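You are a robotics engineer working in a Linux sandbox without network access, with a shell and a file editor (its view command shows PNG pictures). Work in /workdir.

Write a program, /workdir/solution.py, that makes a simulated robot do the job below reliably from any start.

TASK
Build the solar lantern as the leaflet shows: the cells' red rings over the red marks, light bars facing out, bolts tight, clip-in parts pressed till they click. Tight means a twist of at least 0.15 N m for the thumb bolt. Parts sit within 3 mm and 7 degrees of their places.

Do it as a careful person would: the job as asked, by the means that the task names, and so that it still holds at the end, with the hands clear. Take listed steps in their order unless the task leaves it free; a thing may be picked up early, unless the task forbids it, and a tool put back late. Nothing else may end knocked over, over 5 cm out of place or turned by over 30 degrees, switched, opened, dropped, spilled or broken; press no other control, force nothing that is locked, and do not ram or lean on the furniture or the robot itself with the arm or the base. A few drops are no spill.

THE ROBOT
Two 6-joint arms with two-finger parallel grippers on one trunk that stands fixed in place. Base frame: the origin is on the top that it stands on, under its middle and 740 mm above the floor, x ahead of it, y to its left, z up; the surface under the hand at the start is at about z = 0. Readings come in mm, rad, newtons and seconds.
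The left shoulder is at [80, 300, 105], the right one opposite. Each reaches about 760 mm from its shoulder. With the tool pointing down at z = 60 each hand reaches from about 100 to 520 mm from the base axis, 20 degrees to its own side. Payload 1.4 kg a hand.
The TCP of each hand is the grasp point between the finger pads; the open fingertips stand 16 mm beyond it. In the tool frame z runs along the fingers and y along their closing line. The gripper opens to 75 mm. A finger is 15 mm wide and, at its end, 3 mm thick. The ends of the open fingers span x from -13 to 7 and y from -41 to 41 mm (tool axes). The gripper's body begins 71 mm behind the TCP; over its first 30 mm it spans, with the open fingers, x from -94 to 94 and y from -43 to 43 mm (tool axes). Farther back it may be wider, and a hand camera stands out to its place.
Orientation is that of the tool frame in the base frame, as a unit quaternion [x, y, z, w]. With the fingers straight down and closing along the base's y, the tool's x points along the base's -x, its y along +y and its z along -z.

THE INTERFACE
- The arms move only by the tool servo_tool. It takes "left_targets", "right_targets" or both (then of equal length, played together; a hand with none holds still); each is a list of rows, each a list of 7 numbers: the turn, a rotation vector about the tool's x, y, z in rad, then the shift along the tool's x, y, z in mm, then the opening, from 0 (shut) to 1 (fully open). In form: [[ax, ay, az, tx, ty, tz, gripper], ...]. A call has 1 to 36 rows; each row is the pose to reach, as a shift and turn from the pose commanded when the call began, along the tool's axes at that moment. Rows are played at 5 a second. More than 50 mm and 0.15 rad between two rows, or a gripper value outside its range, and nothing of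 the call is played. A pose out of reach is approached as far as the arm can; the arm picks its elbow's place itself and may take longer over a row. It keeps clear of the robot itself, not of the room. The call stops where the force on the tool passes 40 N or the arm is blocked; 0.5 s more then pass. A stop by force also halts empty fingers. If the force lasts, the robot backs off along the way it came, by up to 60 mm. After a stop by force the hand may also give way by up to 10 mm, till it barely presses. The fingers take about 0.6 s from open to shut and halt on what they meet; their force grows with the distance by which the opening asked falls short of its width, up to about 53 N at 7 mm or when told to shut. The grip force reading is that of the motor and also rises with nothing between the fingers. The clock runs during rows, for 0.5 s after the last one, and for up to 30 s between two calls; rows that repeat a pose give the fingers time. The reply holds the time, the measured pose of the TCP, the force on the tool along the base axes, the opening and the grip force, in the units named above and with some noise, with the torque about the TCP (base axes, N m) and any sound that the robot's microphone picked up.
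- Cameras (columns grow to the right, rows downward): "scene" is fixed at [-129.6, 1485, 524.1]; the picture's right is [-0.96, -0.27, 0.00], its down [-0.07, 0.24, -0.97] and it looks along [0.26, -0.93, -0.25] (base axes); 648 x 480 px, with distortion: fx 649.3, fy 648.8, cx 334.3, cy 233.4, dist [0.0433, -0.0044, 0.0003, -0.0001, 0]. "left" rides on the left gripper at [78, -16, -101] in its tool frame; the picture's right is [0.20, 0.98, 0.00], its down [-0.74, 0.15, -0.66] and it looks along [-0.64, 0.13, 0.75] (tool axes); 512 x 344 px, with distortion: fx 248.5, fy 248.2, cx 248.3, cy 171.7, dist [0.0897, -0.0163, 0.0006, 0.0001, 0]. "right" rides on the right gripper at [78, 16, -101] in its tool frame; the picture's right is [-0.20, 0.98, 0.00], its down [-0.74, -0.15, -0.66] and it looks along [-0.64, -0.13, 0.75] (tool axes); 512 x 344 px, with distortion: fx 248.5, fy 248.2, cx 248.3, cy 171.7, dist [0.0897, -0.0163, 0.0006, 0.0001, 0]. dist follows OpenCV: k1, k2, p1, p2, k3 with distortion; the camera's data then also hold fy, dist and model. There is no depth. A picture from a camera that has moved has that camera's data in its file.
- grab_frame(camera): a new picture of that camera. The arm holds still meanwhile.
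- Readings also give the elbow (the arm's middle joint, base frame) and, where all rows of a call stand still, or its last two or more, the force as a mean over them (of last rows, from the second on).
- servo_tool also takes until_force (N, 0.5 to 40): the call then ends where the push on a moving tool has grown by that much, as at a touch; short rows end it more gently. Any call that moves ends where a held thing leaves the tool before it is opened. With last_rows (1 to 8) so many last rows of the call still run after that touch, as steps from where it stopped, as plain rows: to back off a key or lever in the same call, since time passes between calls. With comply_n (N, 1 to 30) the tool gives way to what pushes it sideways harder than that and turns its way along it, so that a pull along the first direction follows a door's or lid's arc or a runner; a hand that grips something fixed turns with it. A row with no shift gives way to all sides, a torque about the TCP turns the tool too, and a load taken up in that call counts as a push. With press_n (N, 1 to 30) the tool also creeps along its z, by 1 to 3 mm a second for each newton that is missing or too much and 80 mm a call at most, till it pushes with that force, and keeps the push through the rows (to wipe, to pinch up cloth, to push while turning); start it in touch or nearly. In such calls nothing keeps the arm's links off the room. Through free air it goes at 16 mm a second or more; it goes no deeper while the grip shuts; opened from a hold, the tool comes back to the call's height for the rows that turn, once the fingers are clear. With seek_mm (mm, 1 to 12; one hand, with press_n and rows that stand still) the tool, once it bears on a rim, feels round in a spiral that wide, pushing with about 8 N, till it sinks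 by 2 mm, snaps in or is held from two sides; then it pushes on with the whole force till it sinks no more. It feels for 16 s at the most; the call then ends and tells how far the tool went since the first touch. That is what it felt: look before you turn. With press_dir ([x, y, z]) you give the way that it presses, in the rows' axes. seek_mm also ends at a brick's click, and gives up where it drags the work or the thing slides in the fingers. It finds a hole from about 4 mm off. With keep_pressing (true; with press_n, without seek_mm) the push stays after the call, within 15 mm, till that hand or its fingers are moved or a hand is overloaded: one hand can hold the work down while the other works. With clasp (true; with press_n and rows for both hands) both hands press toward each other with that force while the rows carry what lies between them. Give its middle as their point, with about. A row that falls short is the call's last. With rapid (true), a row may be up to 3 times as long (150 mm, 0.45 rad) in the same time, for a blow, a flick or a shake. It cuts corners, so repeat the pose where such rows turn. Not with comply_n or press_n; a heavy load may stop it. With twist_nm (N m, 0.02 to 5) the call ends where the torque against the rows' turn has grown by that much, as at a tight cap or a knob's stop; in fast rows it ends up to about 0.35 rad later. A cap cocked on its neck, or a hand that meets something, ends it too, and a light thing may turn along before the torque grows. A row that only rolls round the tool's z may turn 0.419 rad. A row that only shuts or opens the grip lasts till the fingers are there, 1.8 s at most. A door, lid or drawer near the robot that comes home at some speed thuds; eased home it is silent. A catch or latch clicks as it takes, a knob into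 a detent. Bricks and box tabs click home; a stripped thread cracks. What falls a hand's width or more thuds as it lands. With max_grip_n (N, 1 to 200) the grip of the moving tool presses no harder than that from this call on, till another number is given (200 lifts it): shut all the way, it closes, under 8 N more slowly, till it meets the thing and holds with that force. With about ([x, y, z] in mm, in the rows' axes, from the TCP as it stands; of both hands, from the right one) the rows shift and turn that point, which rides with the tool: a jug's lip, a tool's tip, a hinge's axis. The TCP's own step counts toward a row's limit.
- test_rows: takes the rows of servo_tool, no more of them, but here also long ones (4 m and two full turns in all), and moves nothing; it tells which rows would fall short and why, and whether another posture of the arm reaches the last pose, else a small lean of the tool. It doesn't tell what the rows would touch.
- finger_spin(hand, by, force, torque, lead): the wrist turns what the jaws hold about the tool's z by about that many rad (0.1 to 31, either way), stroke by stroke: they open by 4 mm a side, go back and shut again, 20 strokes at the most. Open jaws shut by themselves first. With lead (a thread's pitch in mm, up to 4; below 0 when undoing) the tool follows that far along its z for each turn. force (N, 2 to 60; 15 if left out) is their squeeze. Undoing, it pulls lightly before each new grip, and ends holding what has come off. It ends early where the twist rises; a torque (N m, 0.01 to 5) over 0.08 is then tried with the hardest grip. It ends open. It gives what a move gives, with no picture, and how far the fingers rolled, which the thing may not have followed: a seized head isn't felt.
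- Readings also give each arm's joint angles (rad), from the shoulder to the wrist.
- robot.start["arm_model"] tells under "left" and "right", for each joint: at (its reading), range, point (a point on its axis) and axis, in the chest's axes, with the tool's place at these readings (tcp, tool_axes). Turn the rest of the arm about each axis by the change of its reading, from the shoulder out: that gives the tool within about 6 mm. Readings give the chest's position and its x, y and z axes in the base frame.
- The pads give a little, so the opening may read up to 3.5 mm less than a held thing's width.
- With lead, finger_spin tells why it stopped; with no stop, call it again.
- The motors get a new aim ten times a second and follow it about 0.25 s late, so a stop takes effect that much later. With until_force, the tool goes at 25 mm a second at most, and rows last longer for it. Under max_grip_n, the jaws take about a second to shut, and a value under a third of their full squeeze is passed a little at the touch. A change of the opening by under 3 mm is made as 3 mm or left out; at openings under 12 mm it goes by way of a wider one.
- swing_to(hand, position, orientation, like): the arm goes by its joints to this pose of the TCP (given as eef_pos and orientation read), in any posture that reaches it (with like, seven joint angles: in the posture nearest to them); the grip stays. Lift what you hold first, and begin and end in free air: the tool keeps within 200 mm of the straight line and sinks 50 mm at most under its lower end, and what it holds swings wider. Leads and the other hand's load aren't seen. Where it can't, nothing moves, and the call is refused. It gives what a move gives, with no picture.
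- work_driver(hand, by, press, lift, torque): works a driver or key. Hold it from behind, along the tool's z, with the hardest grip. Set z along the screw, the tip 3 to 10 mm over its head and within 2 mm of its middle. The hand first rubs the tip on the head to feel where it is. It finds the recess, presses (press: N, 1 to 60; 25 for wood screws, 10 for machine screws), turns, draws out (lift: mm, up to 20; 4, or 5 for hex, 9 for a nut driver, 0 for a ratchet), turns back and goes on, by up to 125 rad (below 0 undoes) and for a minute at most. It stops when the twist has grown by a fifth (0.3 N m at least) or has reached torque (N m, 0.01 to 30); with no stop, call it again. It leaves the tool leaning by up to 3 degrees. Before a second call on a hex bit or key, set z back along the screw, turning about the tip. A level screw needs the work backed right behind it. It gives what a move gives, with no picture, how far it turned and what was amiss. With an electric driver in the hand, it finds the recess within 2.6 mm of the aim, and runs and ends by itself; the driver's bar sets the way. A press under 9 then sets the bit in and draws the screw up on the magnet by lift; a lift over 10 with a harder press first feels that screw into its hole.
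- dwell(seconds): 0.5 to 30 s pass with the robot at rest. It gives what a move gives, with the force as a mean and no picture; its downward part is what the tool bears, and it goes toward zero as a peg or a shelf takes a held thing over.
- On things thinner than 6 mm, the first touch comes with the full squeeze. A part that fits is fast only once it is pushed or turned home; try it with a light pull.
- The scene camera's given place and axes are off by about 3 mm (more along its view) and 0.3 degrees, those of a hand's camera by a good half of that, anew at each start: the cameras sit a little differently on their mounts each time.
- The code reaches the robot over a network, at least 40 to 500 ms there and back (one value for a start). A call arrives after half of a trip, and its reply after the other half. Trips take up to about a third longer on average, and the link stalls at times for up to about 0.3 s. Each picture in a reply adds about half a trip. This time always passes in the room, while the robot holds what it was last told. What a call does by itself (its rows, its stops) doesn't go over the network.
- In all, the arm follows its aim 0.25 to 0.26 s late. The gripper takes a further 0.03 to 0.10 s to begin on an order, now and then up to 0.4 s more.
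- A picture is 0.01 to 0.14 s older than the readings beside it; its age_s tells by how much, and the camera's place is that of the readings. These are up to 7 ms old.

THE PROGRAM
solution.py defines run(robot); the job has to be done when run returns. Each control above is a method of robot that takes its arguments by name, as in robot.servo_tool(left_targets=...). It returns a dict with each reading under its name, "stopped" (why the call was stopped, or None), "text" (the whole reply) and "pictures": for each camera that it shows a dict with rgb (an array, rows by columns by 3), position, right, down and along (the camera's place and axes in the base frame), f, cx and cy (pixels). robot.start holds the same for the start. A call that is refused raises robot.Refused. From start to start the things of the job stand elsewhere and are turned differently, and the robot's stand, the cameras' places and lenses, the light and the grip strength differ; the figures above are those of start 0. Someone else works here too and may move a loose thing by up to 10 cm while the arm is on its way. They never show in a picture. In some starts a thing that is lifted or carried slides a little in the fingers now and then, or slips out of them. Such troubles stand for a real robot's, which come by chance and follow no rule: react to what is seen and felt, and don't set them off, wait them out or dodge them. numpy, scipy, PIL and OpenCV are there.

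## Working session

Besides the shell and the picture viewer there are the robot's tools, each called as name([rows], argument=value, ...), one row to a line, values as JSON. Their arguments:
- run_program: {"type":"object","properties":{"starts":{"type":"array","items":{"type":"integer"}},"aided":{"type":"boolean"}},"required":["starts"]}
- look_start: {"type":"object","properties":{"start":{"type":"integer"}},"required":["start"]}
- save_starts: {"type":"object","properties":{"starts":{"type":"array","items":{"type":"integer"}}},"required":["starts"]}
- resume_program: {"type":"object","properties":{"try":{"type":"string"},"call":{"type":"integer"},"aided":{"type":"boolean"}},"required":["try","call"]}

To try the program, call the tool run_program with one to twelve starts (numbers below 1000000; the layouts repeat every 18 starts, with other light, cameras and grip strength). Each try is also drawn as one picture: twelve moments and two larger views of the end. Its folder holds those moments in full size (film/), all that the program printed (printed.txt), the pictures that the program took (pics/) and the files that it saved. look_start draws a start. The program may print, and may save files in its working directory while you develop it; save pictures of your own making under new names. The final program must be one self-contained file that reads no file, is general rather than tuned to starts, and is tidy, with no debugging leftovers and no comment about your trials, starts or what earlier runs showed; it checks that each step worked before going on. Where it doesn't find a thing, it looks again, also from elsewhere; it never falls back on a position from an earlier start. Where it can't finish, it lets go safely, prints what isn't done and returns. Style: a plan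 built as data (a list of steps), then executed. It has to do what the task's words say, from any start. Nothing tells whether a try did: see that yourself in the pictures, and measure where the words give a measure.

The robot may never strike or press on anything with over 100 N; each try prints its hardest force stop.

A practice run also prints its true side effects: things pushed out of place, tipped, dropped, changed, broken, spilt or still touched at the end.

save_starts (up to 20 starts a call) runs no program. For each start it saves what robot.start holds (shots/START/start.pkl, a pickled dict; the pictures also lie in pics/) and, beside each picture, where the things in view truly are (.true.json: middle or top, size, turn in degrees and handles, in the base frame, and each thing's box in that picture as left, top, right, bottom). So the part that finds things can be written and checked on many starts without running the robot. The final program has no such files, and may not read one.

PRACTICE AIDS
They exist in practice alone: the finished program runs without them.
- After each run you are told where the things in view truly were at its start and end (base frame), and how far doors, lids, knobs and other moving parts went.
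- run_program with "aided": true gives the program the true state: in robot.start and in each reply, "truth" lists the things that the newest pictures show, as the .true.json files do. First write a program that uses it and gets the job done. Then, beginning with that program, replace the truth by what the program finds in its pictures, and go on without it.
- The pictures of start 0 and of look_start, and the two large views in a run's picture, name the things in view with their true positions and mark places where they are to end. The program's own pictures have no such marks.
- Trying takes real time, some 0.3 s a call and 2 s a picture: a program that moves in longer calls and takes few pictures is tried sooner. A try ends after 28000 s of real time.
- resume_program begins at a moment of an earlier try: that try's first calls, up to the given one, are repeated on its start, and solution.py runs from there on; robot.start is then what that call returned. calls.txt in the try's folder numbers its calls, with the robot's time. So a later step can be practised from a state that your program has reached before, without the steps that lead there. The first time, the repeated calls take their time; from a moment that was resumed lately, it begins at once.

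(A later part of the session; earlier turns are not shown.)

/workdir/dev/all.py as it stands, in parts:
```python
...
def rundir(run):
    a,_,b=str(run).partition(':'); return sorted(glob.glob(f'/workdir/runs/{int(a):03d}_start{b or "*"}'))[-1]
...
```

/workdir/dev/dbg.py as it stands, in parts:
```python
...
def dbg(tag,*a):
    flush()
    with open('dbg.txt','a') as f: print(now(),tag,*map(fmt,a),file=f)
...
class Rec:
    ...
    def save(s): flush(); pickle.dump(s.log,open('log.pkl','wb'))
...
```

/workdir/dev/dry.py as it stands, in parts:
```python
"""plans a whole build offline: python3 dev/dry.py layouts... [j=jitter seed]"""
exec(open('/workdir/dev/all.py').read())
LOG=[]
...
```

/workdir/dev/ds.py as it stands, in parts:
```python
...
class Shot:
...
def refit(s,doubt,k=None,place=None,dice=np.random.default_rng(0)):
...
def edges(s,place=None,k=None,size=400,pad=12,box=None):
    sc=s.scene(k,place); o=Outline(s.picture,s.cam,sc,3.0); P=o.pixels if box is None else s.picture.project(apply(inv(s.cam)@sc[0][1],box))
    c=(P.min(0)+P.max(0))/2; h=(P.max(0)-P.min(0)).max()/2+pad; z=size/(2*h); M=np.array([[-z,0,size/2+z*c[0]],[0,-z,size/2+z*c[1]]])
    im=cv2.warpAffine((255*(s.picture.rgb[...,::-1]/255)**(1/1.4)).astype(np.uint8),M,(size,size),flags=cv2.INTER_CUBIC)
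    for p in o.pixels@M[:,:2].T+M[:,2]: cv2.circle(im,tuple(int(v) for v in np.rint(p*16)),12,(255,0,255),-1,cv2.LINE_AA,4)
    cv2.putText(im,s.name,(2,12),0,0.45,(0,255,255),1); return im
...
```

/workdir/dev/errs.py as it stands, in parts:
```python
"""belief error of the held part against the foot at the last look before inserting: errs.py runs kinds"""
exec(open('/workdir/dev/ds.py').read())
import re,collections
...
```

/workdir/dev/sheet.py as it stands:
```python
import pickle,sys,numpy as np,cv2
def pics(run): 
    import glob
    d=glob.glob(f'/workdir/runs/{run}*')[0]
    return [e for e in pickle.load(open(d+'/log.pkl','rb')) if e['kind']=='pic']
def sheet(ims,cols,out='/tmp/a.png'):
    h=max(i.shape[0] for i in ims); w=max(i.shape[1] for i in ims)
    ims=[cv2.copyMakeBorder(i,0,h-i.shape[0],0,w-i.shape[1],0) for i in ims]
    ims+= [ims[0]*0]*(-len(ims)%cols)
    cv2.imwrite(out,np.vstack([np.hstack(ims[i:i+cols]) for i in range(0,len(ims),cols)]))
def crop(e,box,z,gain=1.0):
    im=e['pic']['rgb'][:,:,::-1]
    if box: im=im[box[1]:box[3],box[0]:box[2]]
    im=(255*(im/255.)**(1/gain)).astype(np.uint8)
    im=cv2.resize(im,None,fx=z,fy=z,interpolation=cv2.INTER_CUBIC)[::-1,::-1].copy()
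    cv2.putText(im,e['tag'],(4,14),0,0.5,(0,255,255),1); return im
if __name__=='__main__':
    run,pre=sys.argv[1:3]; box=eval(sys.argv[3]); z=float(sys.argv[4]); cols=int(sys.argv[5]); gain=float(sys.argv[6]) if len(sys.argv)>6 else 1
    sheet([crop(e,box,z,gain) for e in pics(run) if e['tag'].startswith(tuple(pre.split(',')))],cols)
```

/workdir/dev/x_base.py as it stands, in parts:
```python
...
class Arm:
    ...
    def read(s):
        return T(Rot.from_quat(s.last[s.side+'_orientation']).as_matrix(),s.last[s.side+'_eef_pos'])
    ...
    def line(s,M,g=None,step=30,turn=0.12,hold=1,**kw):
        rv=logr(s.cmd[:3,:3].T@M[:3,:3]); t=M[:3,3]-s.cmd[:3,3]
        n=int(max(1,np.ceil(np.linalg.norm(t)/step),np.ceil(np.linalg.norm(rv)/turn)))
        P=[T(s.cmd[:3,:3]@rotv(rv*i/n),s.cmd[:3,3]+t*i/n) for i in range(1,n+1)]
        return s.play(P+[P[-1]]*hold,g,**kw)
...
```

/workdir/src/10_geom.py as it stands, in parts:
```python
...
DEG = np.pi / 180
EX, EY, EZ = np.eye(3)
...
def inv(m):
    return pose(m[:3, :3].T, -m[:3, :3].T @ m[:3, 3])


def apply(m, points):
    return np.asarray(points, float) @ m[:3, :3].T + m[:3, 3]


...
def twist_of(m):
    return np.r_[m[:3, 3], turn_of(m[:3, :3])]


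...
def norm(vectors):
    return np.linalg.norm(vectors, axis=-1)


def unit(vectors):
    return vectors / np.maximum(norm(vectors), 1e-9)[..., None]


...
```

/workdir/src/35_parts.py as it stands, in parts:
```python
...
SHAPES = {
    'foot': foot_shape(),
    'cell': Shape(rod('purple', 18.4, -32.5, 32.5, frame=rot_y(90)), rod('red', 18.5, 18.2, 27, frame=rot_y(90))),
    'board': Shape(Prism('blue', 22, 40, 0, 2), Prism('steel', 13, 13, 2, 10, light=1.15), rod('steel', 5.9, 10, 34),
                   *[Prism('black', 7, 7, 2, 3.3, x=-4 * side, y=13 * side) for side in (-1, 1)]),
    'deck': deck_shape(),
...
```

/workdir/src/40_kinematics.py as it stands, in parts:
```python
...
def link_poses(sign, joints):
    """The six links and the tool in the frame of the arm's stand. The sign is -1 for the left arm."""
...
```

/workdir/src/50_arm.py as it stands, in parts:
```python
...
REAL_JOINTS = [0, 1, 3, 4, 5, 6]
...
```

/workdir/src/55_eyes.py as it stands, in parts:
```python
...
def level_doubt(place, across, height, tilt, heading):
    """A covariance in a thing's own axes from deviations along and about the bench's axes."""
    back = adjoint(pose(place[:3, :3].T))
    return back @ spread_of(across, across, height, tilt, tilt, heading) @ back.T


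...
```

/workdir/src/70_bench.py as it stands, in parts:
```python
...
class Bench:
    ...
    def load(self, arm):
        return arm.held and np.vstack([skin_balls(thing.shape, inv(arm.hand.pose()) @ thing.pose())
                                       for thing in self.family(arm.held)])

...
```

```bash
cd /workdir; cat > /tmp/p2.py <<'EOF'
exec(open('/workdir/dev/ds.py').read())
ims=[]
for run,ns in (('35:38',(728,735,743,744)),('35:49',(752,756,764,765)),('30:36',(713,716,720,719))):
    for n in ns:
        s=Shot(glob.glob(f'{rundir(run)}/ov/{n:04d}_*.pkl')[0]); k=[i for i,t in enumerate(s.d['things']) if t[0]=='roof'][0]
        ims.append(edges(s,k=k,size=480,pad=4))
sheet(ims,4)
EOF
python3 /tmp/p2.py
```

```text
(no output)
```

View /tmp/a.png

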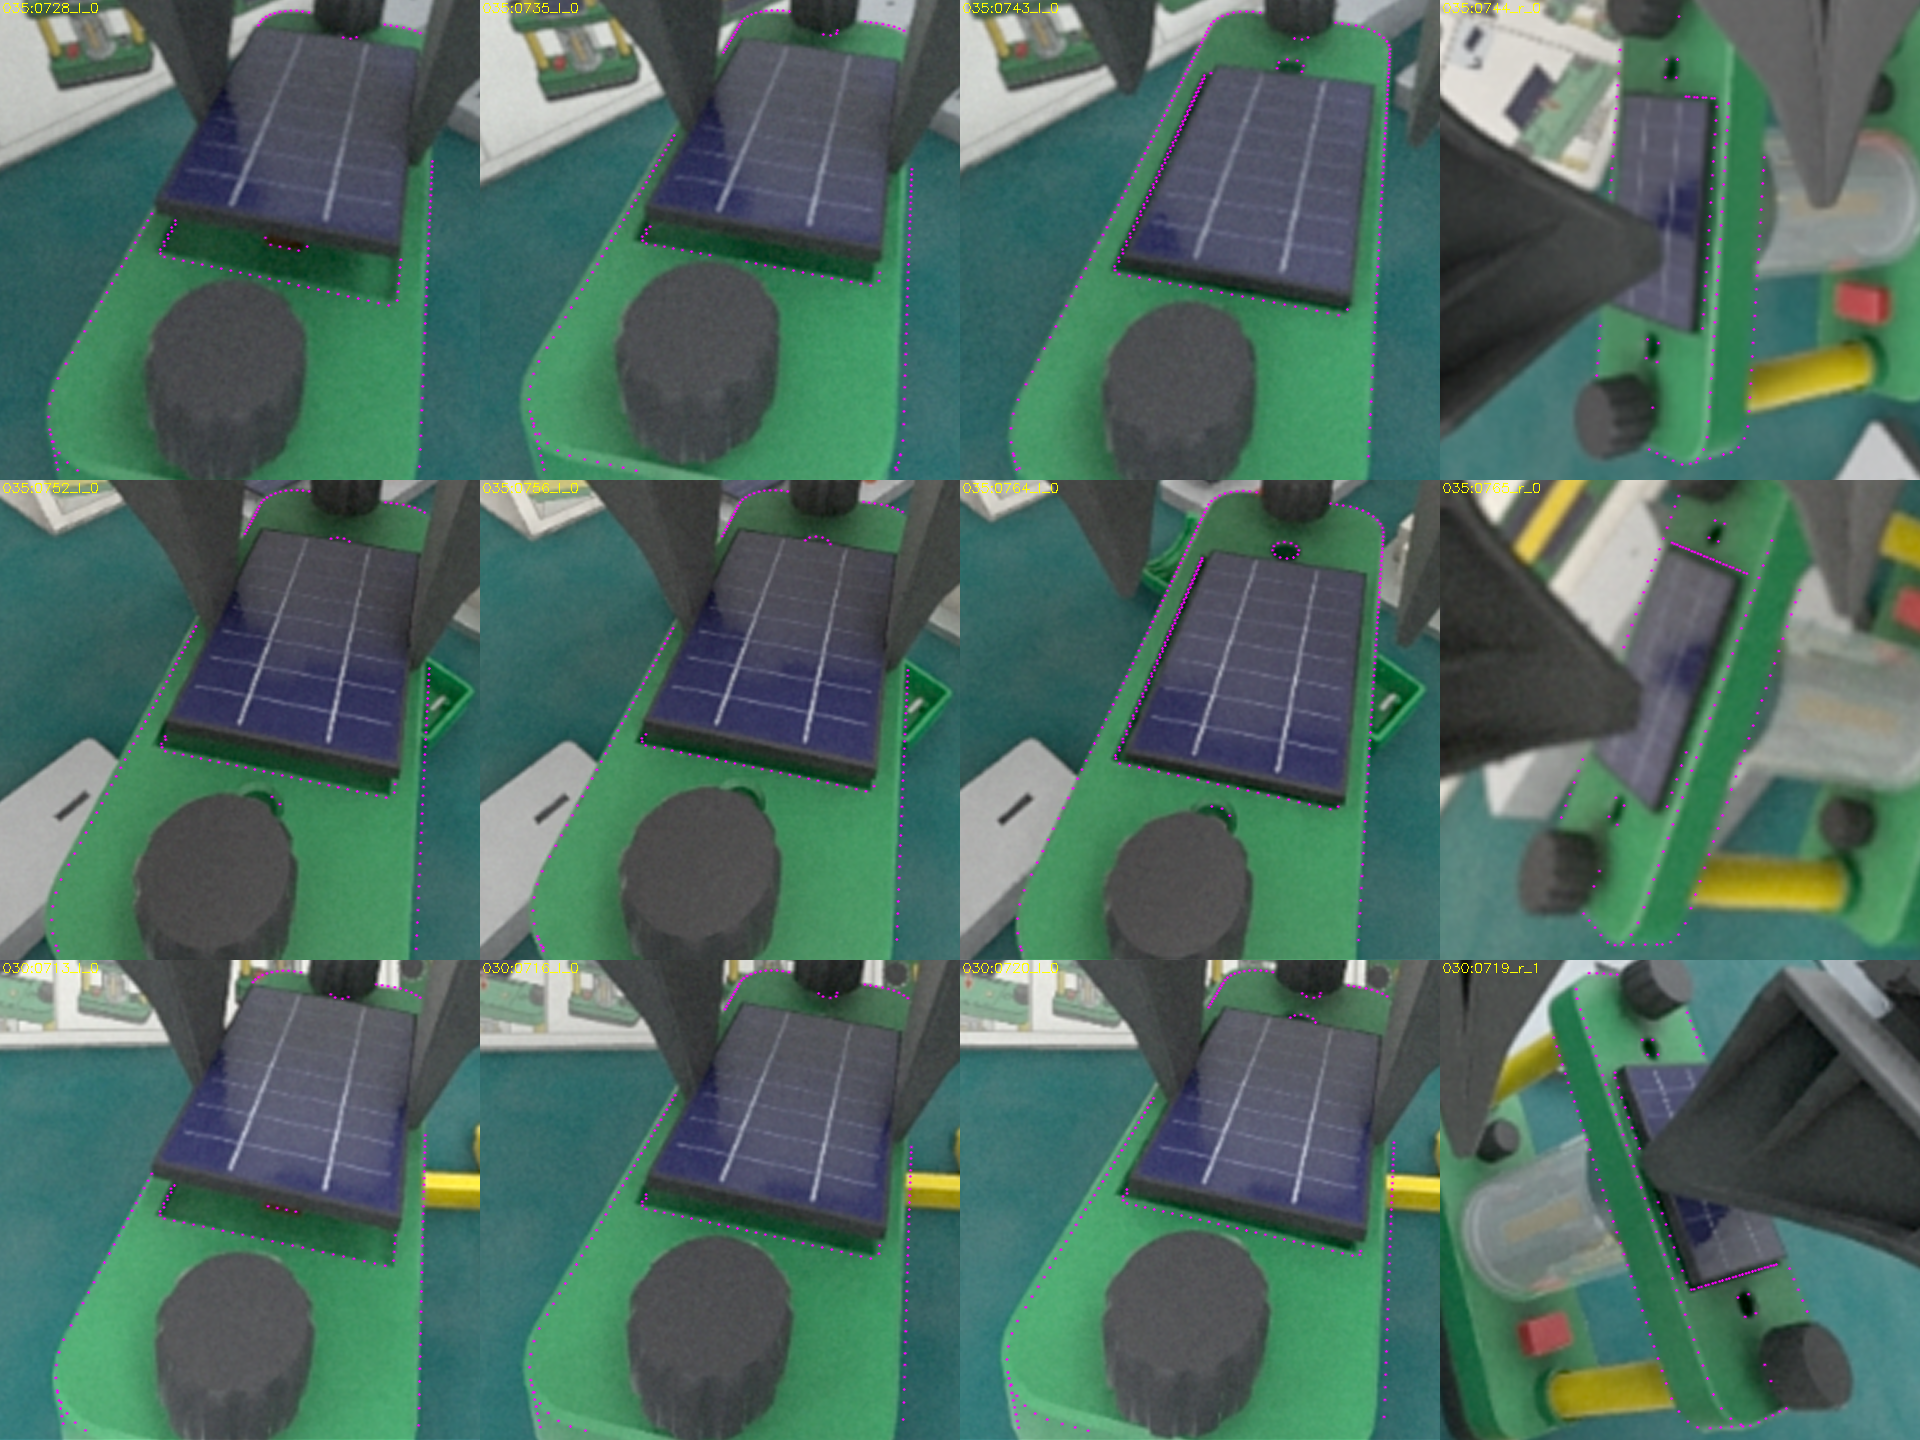

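```bash
cd /workdir; cat src/50_arm.py; sed -n 1,48p src/45_belief.py
```

```text
# ---------------------------------------------------------------- driving an arm

FULL_OPENING = 75.0
DOWN = rot_y(180)
REAL_JOINTS = [0, 1, 3, 4, 5, 6]
STIFFNESS = np.array([80, 80, 80, 10, 10, 10]) * 1000.0  # N mm per rad
FRICTION_LAG = np.array([0.25, 0.55, 0.42, 0.35, 0.4, 0.3]) * DEG
WANDER = spread_of(0.7, 0.7, 0.7, 0.17, 0.17, 0.17)


class Setback(Exception):
    """Something went wrong that another try may put right."""


def camera_pose(data):
    left, _, right = np.linalg.svd(np.column_stack([data['right'], data['down'], data['along']]))
    return pose(left @ right, data['position'])


class Arm:
    """One arm. Its joints are springs with friction, so the aim is led past the place that is wanted."""

    def __init__(self, robot, belief, sounds, side):
        self.robot, self.sounds, self.side, self.sign = robot, sounds, side, -1 if side == 'left' else 1
        model = robot.start['arm_model'][side]
        self.base = shift(*model['point'][0][:2])
        self.joints = self.aim = np.array(model['at'])[REAL_JOINTS]
        self.lens = Lens(robot.start['pictures'][side])
        self.stand = Frame(belief, None, self.base, spread_of(10, 10, 4, 0.4, 0.4, 0.01))
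        self.linkage = Linkage(belief, self.stand, self.sign)
        self.hand = Frame(belief, self.linkage, np.eye(4), WANDER)
        mount = inv(self.read_pose(self.joints)) @ camera_pose(robot.start['pictures'][side])
        self.camera = Frame(belief, self.hand, mount, spread_of(1.5, 1.5, 2.6, 0.15, 0.15, 0.15))
        self.linkage.set(self.joints)
        self.lag = np.array([FRICTION_LAG, -FRICTION_LAG])
        self.opening = self.width = self.held_width = FULL_OPENING
        self.adrift = True
        self.held = self.other = self.move = self.hold = None
        self.force = np.zeros(3)
        self.chances = 0

    def read_pose(self, joints):
        """The tool's pose as the robot itself reckons it."""
        return self.base @ link_poses(self.sign, joints)[-1]

    def links_at(self, joints):
        return [self.stand.local @ link for link in link_poses(self.sign, joints + self.linkage.bend(joints))]

    def pose_at(self, joints):
        return self.links_at(joints)[-1] @ self.hand.local

    def link_balls(self, joints):
        links = self.links_at(joints)
        return np.concatenate([carried(links[link], [ball]) for link, *ball in LINK_BALLS], -2)

    def balls(self, joints, opening):
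        return np.concatenate([self.link_balls(joints), carried(self.pose_at(joints), hand_balls(self.sign, opening))], -2)

    def joints_for(self, tools):
        true = solve_joints(self.sign, inv(self.stand.local) @ tools @ inv(self.hand.local))
        return true - self.linkage.bend(true - self.linkage.errors[:6])

    def settle(self, joints=None):
        """Tells the belief where the arm is; the farther it went, the less is known of its local error."""
        joints = self.joints if joints is None else joints
        if joints is self.linkage.settled is self.linkage.joints:
            return
        share = np.exp(-0.5 * (norm(joints - self.linkage.settled) / 0.5) ** 2)
        self.hand.local = step_of(share * twist_of(self.hand.local))
        self.hand.fade(share)
        self.hand.loosen((1 - share ** 2) * WANDER)
        self.linkage.settled = joints
        self.linkage.set(joints)

    def take_reading(self, reply):
        joints = np.array(reply[self.side + '_joint angles'])[REAL_JOINTS]
        told = pose(Rotation.from_quat(reply[self.side + '_orientation']).as_matrix(), reply[self.side + '_eef_pos'])
        weight = 1 / np.array([0.06, 0.06, 0.06, 0.0006, 0.0006, 0.0006])
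        screws = joint_screws(self.sign, joints) * weight[:, None]
        miss = twist_of(inv(self.read_pose(joints)) @ told) * weight
        self.joints = joints + np.linalg.solve(screws.T @ screws + np.eye(6) / 0.0003 ** 2, screws.T @ miss)
        self.linkage.set(self.joints)
        self.width = reply[self.side + '_gripper_width']
        self.force = np.array(reply.get(self.side + '_mean force') or reply[self.side + '_contact_force'])

    def order(self, control, **arguments):
        """Makes a call that moves this arm."""
        reply = getattr(self.robot, control)(**arguments)
        for arm in (self, self.other):
            if arm.side + '_joint angles' in reply:
                arm.take_reading(reply)
        self.sounds.extend(re.findall('snap|pop', ' '.join(re.findall('heard:.*', reply['text']))))
        if reply['stopped']:
            for arm in (self, self.other):
                arm.aim, arm.adrift = arm.joints, True
        elif 'out of reach' in reply['text'] and control == 'servo_tool':
            self.aim, self.adrift = self.joints, True
            self.anchor()
        if self.held and (self.width < max(self.held_width - 4, 0.4 * self.held_width) or 'left the tool' in reply['text']):
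            self.give_up()
        return reply

    def give_up(self):
        """What has slipped out and come to rest may still stand between the fingers."""
        part, self.held = self.held, None
        part.lose()
        self.grip(0)
        if self.width > 0.8:
            self.grip(self.width + 16)
            self.slide_to(self.hand.pose() @ shift(z=-self.move.back), 10)
        raise Setback(f'the {part.kind} slipped out of the fingers')

    def play(self, aims, opening=None, **options):
        """Commands the joints through these aims, five a second. Tells whether all were played."""
        self.opening = self.opening if opening is None else float(np.clip(opening, 0, FULL_OPENING))
        rows, last = [], self.aim
        for aim in aims:
            step = twist_of(inv(self.read_pose(last)) @ self.read_pose(aim))
            count = 1 + int(max(norm(step[:3]) / 46, norm(step[3:]) / 0.14))
            rows += list(np.linspace(last, aim, count + 1)[1:])
            last = aim
        for first in range(0, len(rows), 36):
            part = np.array(rows[first:first + 36])
            steps = [twist_of(step) for step in inv(self.read_pose(self.aim)) @ self.read_pose(part)]
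            targets = [[*step[3:].tolist(), *step[:3].tolist(), self.opening / FULL_OPENING] for step in steps]
            self.aim = aim = part[-1]
            self.order('servo_tool', **{self.side + '_targets': targets}, **options)
            if self.aim is not aim:
                return False
        return True

    def anchor(self):
        """Makes the commanded pose known again."""
        tool = self.read_pose(self.joints)
        joints = self.joints
        try:
            self.order('swing_to', hand=self.side, position=tool[:3, 3].tolist(), like=np.insert(joints, 2, 0).tolist(),
                       orientation=Rotation.from_matrix(tool[:3, :3]).as_quat().tolist())
        except self.robot.Refused:
            return
        self.aim, self.adrift = joints, False

    def led(self, path):
        """The aims that make the joints follow a path in spite of their friction."""
        aims, place, aim = [], self.joints, self.aim
        for joints in path:
            moving = np.abs(joints - place) > 0.02 * DEG
            aim = np.where(moving, joints + np.where(joints > place, *self.lag), aim)
            place = np.where(moving, joints, place)
            aims.append(aim)
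        return aims

    def follow(self, path, opening=None, free=True, **options):
        """Goes through these joint readings. In free air it learns how far the joints lag."""
        travel = path[-1] - ([self.joints] + list(path))[max(0, len(path) - 4)]
        aims = self.led(path)
        done = self.play(aims + aims[-1:], opening, **options)
        if done and free and np.abs(self.aim - self.joints).max() > 1.6 * DEG:
            self.adrift = True
        elif done and free:
            rows = np.array([travel > 0.5 * DEG, travel < -0.5 * DEG])
            self.lag = self.lag + 0.5 * rows * np.clip(self.aim - self.joints - self.lag, -0.5 * DEG, 0.5 * DEG)
        return done

    def joint_line(self, corners, pace=34.0):
        """Rows along straight lines in joint space, about pace mm apart and shorter at the end."""
        path = []
        for start, end in zip(corners, corners[1:]):
            tools = self.read_pose(np.linspace(start, end, 9))
            steps = np.array([twist_of(inv(a) @ b) for a, b in zip(tools, tools[1:])])
            length = 8 * max(norm(steps[:, :3]).max(), 300 * norm(steps[:, 3:]).max())
            path += list(np.linspace(start, end, 2 + int(length / pace))[1:])
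        return eased(corners[0], path)

    def straight_line(self, start, end, pace):
        """Rows along a straight line between two tool poses."""
        step = twist_of(inv(start) @ end)
        count = 1 + int(max(norm(step[:3]), 300 * norm(step[3:])) / pace)
        return list(self.joints_for(np.array([blend(start, end, (k + 1) / count) for k in range(count)])))

    def slide_to(self, tool, pace=15.0, **more):
        path = [joints for joints in self.straight_line(self.hand.pose(), tool, pace) if joint_room(joints) > -0.025]
        return bool(path) and self.follow(eased(self.joints, path), **more)

    def home_on(self, tool, within=0.7, tries=3):
        """Creeps up to a pose in free air."""
        for _ in range(tries):
            miss = self.joints_for(tool) - self.joints
            if not norm(self.hand.pose()[:3, 3] - tool[:3, 3]) > within or not np.isfinite(miss).all():
                break
            against = miss * (self.aim - self.joints) < 0
            across = np.where(miss > 0, *self.lag) * 0.8 - (self.aim - self.joints)
            step = miss + across * against * (np.abs(miss) > 0.06 * DEG)
            self.play([self.aim + 0.6 * step, self.aim + step])

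    def give(self, joints, force, point):
        """How far the joints' springs must be wound up to push with a force at a point in the tool's frame."""
        push = force @ self.pose_at(joints)[:3, :3]
        return joint_screws(self.sign, joints).T @ np.r_[push, np.cross(point, push)] / STIFFNESS

    def grip(self, opening, force=200):
        self.play([self.aim] * 4, opening, max_grip_n=force)


def eased(start, path):
    before = ([start] + path)[-2]
    return path[:-1] + [before + share * (path[-1] - before) for share in (0.7, 1.0)]
# ---------------------------------------------------------------- what the robot believes

def spread_of(*values):
    """A twist's covariance from its standard deviations: x, y, z in mm, then three turns in degrees."""
    return np.diag((np.array(values) * (1, 1, 1, DEG, DEG, DEG)) ** 2)


class Belief:
    """One Kalman filter over the errors of the arms, of the cameras' mounts and of the things' places."""

    def __init__(self):
        self.frames = []
        self.covariance = np.zeros((0, 0))

    def enrol(self, frame, covariance):
        start = len(self.covariance)
        self.frames.append(frame)
        self.covariance = block_diag(self.covariance, covariance)
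        return slice(start, len(self.covariance))

    def save(self):
        return self.covariance.copy(), [dict(vars(frame)) for frame in self.frames]

    def restore(self, saved):
        self.covariance = saved[0].copy()
        for frame, state in zip(self.frames, saved[1]):
            vars(frame).update(state)

    def relation(self, frame, reference):
        """The pose of a frame as seen from another, and how its error depends on the state."""
        seen = inv(reference.pose()) @ frame.pose()
        return seen, frame.jacobian() - adjoint(inv(seen)) @ reference.jacobian()

    def doubt(self, frame, reference):
        jacobian = self.relation(frame, reference)[1]
        return jacobian @ self.covariance @ jacobian.T

    def learn(self, frame, reference, seen, information):
        """Takes in a measurement of where a frame is, as seen from another."""
        expected, jacobian = self.relation(frame, reference)
        shared = self.covariance @ jacobian.T
        gain = shared @ np.linalg.solve(np.eye(6) + information @ jacobian @ shared, information)
        change = gain @ twist_of(inv(expected) @ seen)
        self.covariance -= gain @ shared.T
        self.covariance = (self.covariance + self.covariance.T) / 2
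        for each in self.frames:
            each.nudge(change[each.slots])
```

```bash
cd /workdir; cat > /tmp/b1.py <<'EOF'
exec(open('/workdir/dev/ds.py').read())
out=[]
for d in sorted(glob.glob('/workdir/runs/03[05]_start*'))[int(sys.argv[1])::2]:
    log=pickle.load(open(d+'/log.pkl','rb')); L=open(d+'/dbg.txt').read().split('\n')
    J={'left':{},'right':{}}
    for c,name,kw,r in log:
        for s in J:
            if s+'_joint angles' in r: J[s][c]=np.array(r[s+'_joint angles'])[REAL_JOINTS]
    prev={}
    for f in sorted(glob.glob(d+'/ov/*.pkl')):
        dd=pickle.load(open(f,'rb')); n=dd['pic']; side=dd['arm']
        ks=[i for i,t in enumerate(dd['things']) if t[2] and t[0] in('foot','deck','roof') and (t[0]=='foot' or norm(t[1][:2,3]-[x for x in dd['things'] if x[0]=='foot'][0][1][:2,3])<3 and abs(t[1][2,3]-{'deck':15,'roof':117.5}[t[0]])<2)]
        if not ks or dd['things'][ks[-1]][1][2,3]>2 and dd['things'][ks[-1]][0]=='foot': continue
        k=ks[-1]; kind=dd['things'][k][0]
        q=J[side][max(c for c in J[side] if c<=n)]
        s=Shot(f); P=dd['things'][k][1]
        fit,lk,m=refit(s,level_doubt(P,1.5,0.3,0.1,0.5),k=k)
        if fit is None or fit.edges<0.6: continue
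        out.append(dict(run=d[-11:],n=n,side=side,kind=kind,q=q,seen=inv(s.cam)@fit.place,info=fit.information,cam=s.cam,hand=dd['hand'],hist=[(c,J[side][c]) for c in sorted(J[side]) if n-14<c<=n]))
pickle.dump(out,open(f'/tmp/b{sys.argv[1]}.pkl','wb'))
EOF
time (python3 /tmp/b1.py 0 & python3 /tmp/b1.py 1; wait)
```

```text
real	3m47.976s
user	6m30.325s
sys	0m2.958s
```

```bash
cd /workdir; cat > /tmp/b2.py <<'EOF'
exec(open('/workdir/dev/all.py').read())
D=pickle.load(open('/tmp/b0.pkl','rb'))+pickle.load(open('/tmp/b1.pkl','rb'))
from collections import defaultdict
G=defaultdict(list)
for x in D: G[x['run'],x['side']].append(x)
rows=[]
for (run,side),X in G.items():
    sign=-1 if side=='left' else 1
    for a,b in zip(X,X[1:]):
        if b['n']-a['n']>5 or a['kind']!=b['kind'] or norm(a['q']-b['q'])>0.12: continue
        mount=inv(a['hand'])@a['cam']
        Ta=link_poses(sign,a['q'])[-1]@mount; Tb=link_poses(sign,b['q'])[-1]@mount
        # error of the tool's motion, as a twist in tool b axes: true = read @ step
        true=Ta@a['seen']@inv(b['seen'])
        e=twist_of(inv(Tb@inv(mount))@true@inv(mount))
        Pa,Pb=Ta@a['seen'],Tb@b['seen']; dv=apply(Pa,SHAPES[a['kind']].high*EZ)-apply(Pb,SHAPES[a['kind']].high*EZ)
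        rad=unit(np.r_[Pa[:2,3],0]); tan=np.cross(EZ,rad); r=norm(Pa[:2,3])
        def last(h,j):
            qs=[q[j] for c,q in h]; d=[v for v in np.diff(qs) if abs(v)>0.001]
            return d[-1] if d else 0
        rows.append((sign,r,dv@rad,dv@tan,dv[2],*(b['q']-a['q'])/DEG,*[last(a['hist'],j)/DEG for j in range(6)],{'foot':0,'deck':1,'roof':2}[a['kind']]))
R=np.array(rows); print(len(R)); np.save('/tmp/R.npy',R)
still=np.abs(R[:,5:11]).max(1)<0.03
print('still',still.sum(),R[still,2:5].std(0),'moved',R[~still,2:5].std(0),R[~still,2:5].mean(0))
import matplotlib; matplotlib.use('Agg'); import matplotlib.pyplot as plt
fig,ax=plt.subplots(2,3,figsize=(18,10)); M=R[~still]
ax[0,0].scatter(M[:,5]*M[:,0],M[:,3]/M[:,1]/DEG,c=np.sign(M[:,11]*M[:,0]),cmap='coolwarm',s=12); ax[0,0].set_title('tangential deg vs base move, colour: previous direction'); ax[0,0].set_xlim(-2,2); ax[0,0].set_ylim(-.6,.6)
for a,j in zip(ax.flat[1:],(4,5)): a.scatter(M[:,5+j]*M[:,0],M[:,3],c=np.sign(M[:,11+j]*M[:,0]),cmap='coolwarm',s=12); a.set_title(f'tangential mm vs joint {j}'); a.set_ylim(-3,3)
for a,j in zip(ax.flat[3:],(1,2,3)): a.scatter(M[:,5+j],M[:,2],c=np.sign(M[:,11+j]),cmap='coolwarm',s=12); a.set_title(f'radial mm vs joint {j}'); a.set_ylim(-3,3)
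plt.savefig('/tmp/a.png',dpi=80)
EOF
python3 /tmp/b2.py
```

```text
561
still 127 [0.86 0.7  0.85] moved [0.73 1.24 0.92] [-0.02 -0.05 -0.09]Traceback (most recent call last):
  File "/tmp/b2.py", line 25, in <module>
    import matplotlib; matplotlib.use('Agg'); import matplotlib.pyplot as plt
    ^^^^^^^^^^^^^^^^^
ModuleNotFoundError: No module named 'matplotlib'
```

View /tmp/a.png

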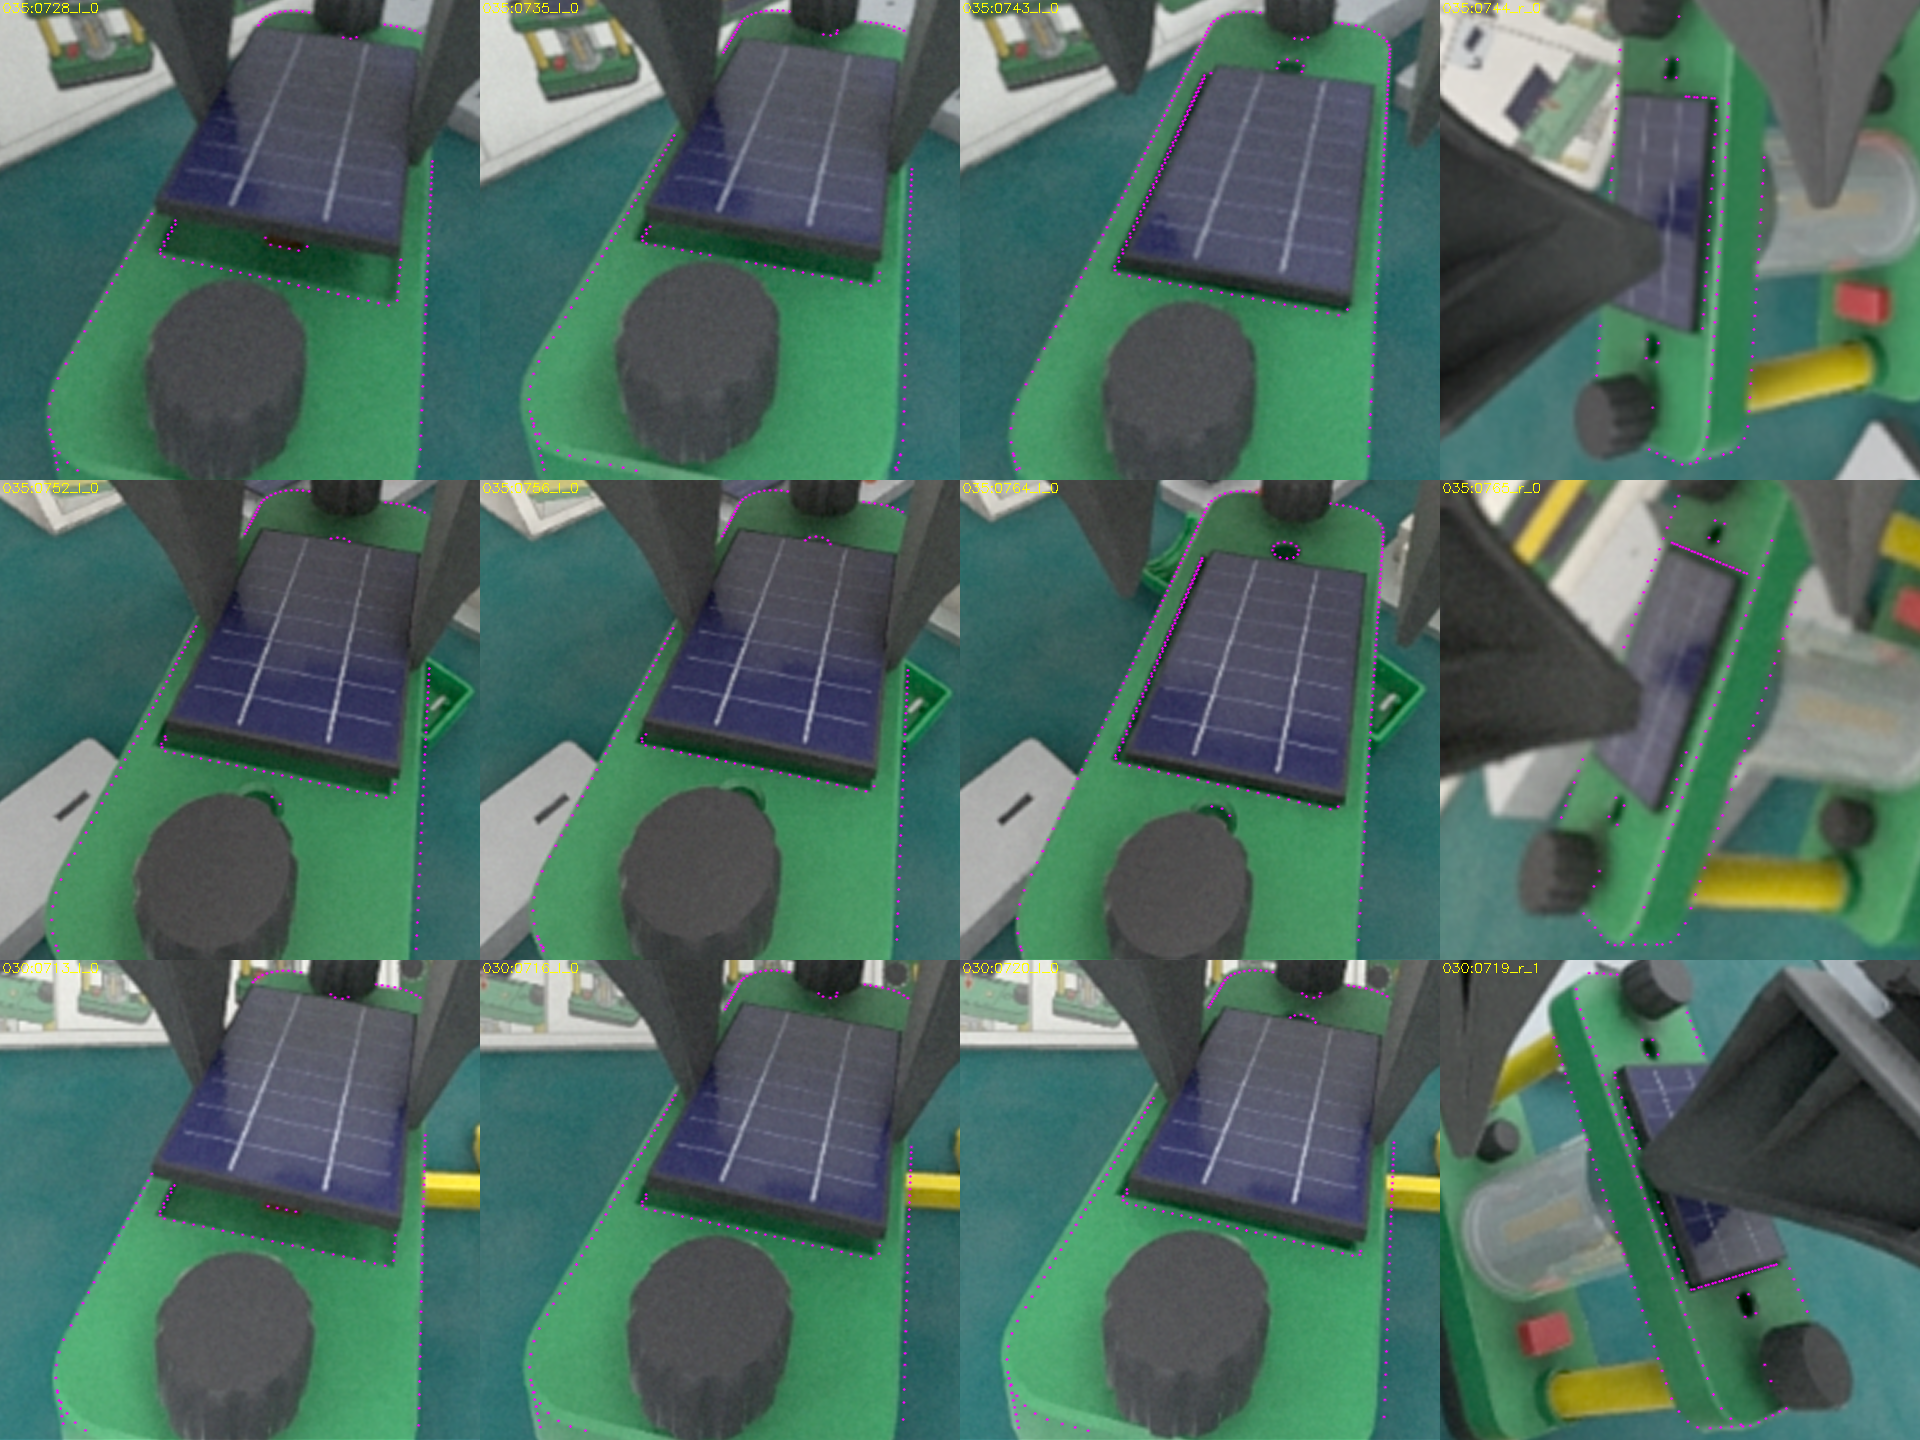

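```bash
cd /workdir; cat > dev/plot.py <<'EOF'
def scatter(x,y,c=None,xl=None,yl=None,title='',S=(520,400)):
    im=np.full((S[1],S[0],3),255,np.uint8); xl=xl or np.percentile(np.abs(x),97); yl=yl or np.percentile(np.abs(y),98)
    cv2.line(im,(0,S[1]//2),(S[0],S[1]//2),(180,)*3); cv2.line(im,(S[0]//2,0),(S[0]//2,S[1]),(180,)*3)
    for k in range(len(x)):
        col=(0,0,0) if c is None or c[k]==0 else (0,0,220) if c[k]>0 else (220,80,0)
        cv2.circle(im,(int(S[0]/2*(1+np.clip(x[k]/xl,-1,1))),int(S[1]/2*(1-np.clip(y[k]/yl,-1,1)))),2,col,-1,cv2.LINE_AA)
    cv2.putText(im,f'{title} x+-{xl:.2f} y+-{yl:.2f}',(4,14),0,0.5,(0,0,0),1); cv2.rectangle(im,(0,0),(S[0]-1,S[1]-1),(0,0,0)); return im
EOF
cat > /tmp/b3.py <<'EOF'
exec(open('/workdir/dev/all.py').read()); exec(open('/workdir/dev/plot.py').read())
R=np.load('/tmp/R.npy'); M=R[np.abs(R[:,5:11]).max(1)>0.03]
ims=[scatter(M[:,5]*M[:,0],M[:,3]/M[:,1]/DEG,np.sign(M[:,11]*M[:,0]),1.5,.6,'tan deg vs base')]
for j in (4,5): ims.append(scatter(M[:,5+j]*M[:,0],M[:,3],np.sign(M[:,11+j]*M[:,0]),2,3,f'tan mm vs j{j}'))
for j in (1,2,3): ims.append(scatter(M[:,5+j],M[:,2],np.sign(M[:,11+j]),4,3,f'rad mm vs j{j}'))
sheet(ims,3)
EOF
python3 /tmp/b3.py
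```

```text
(no output)
```

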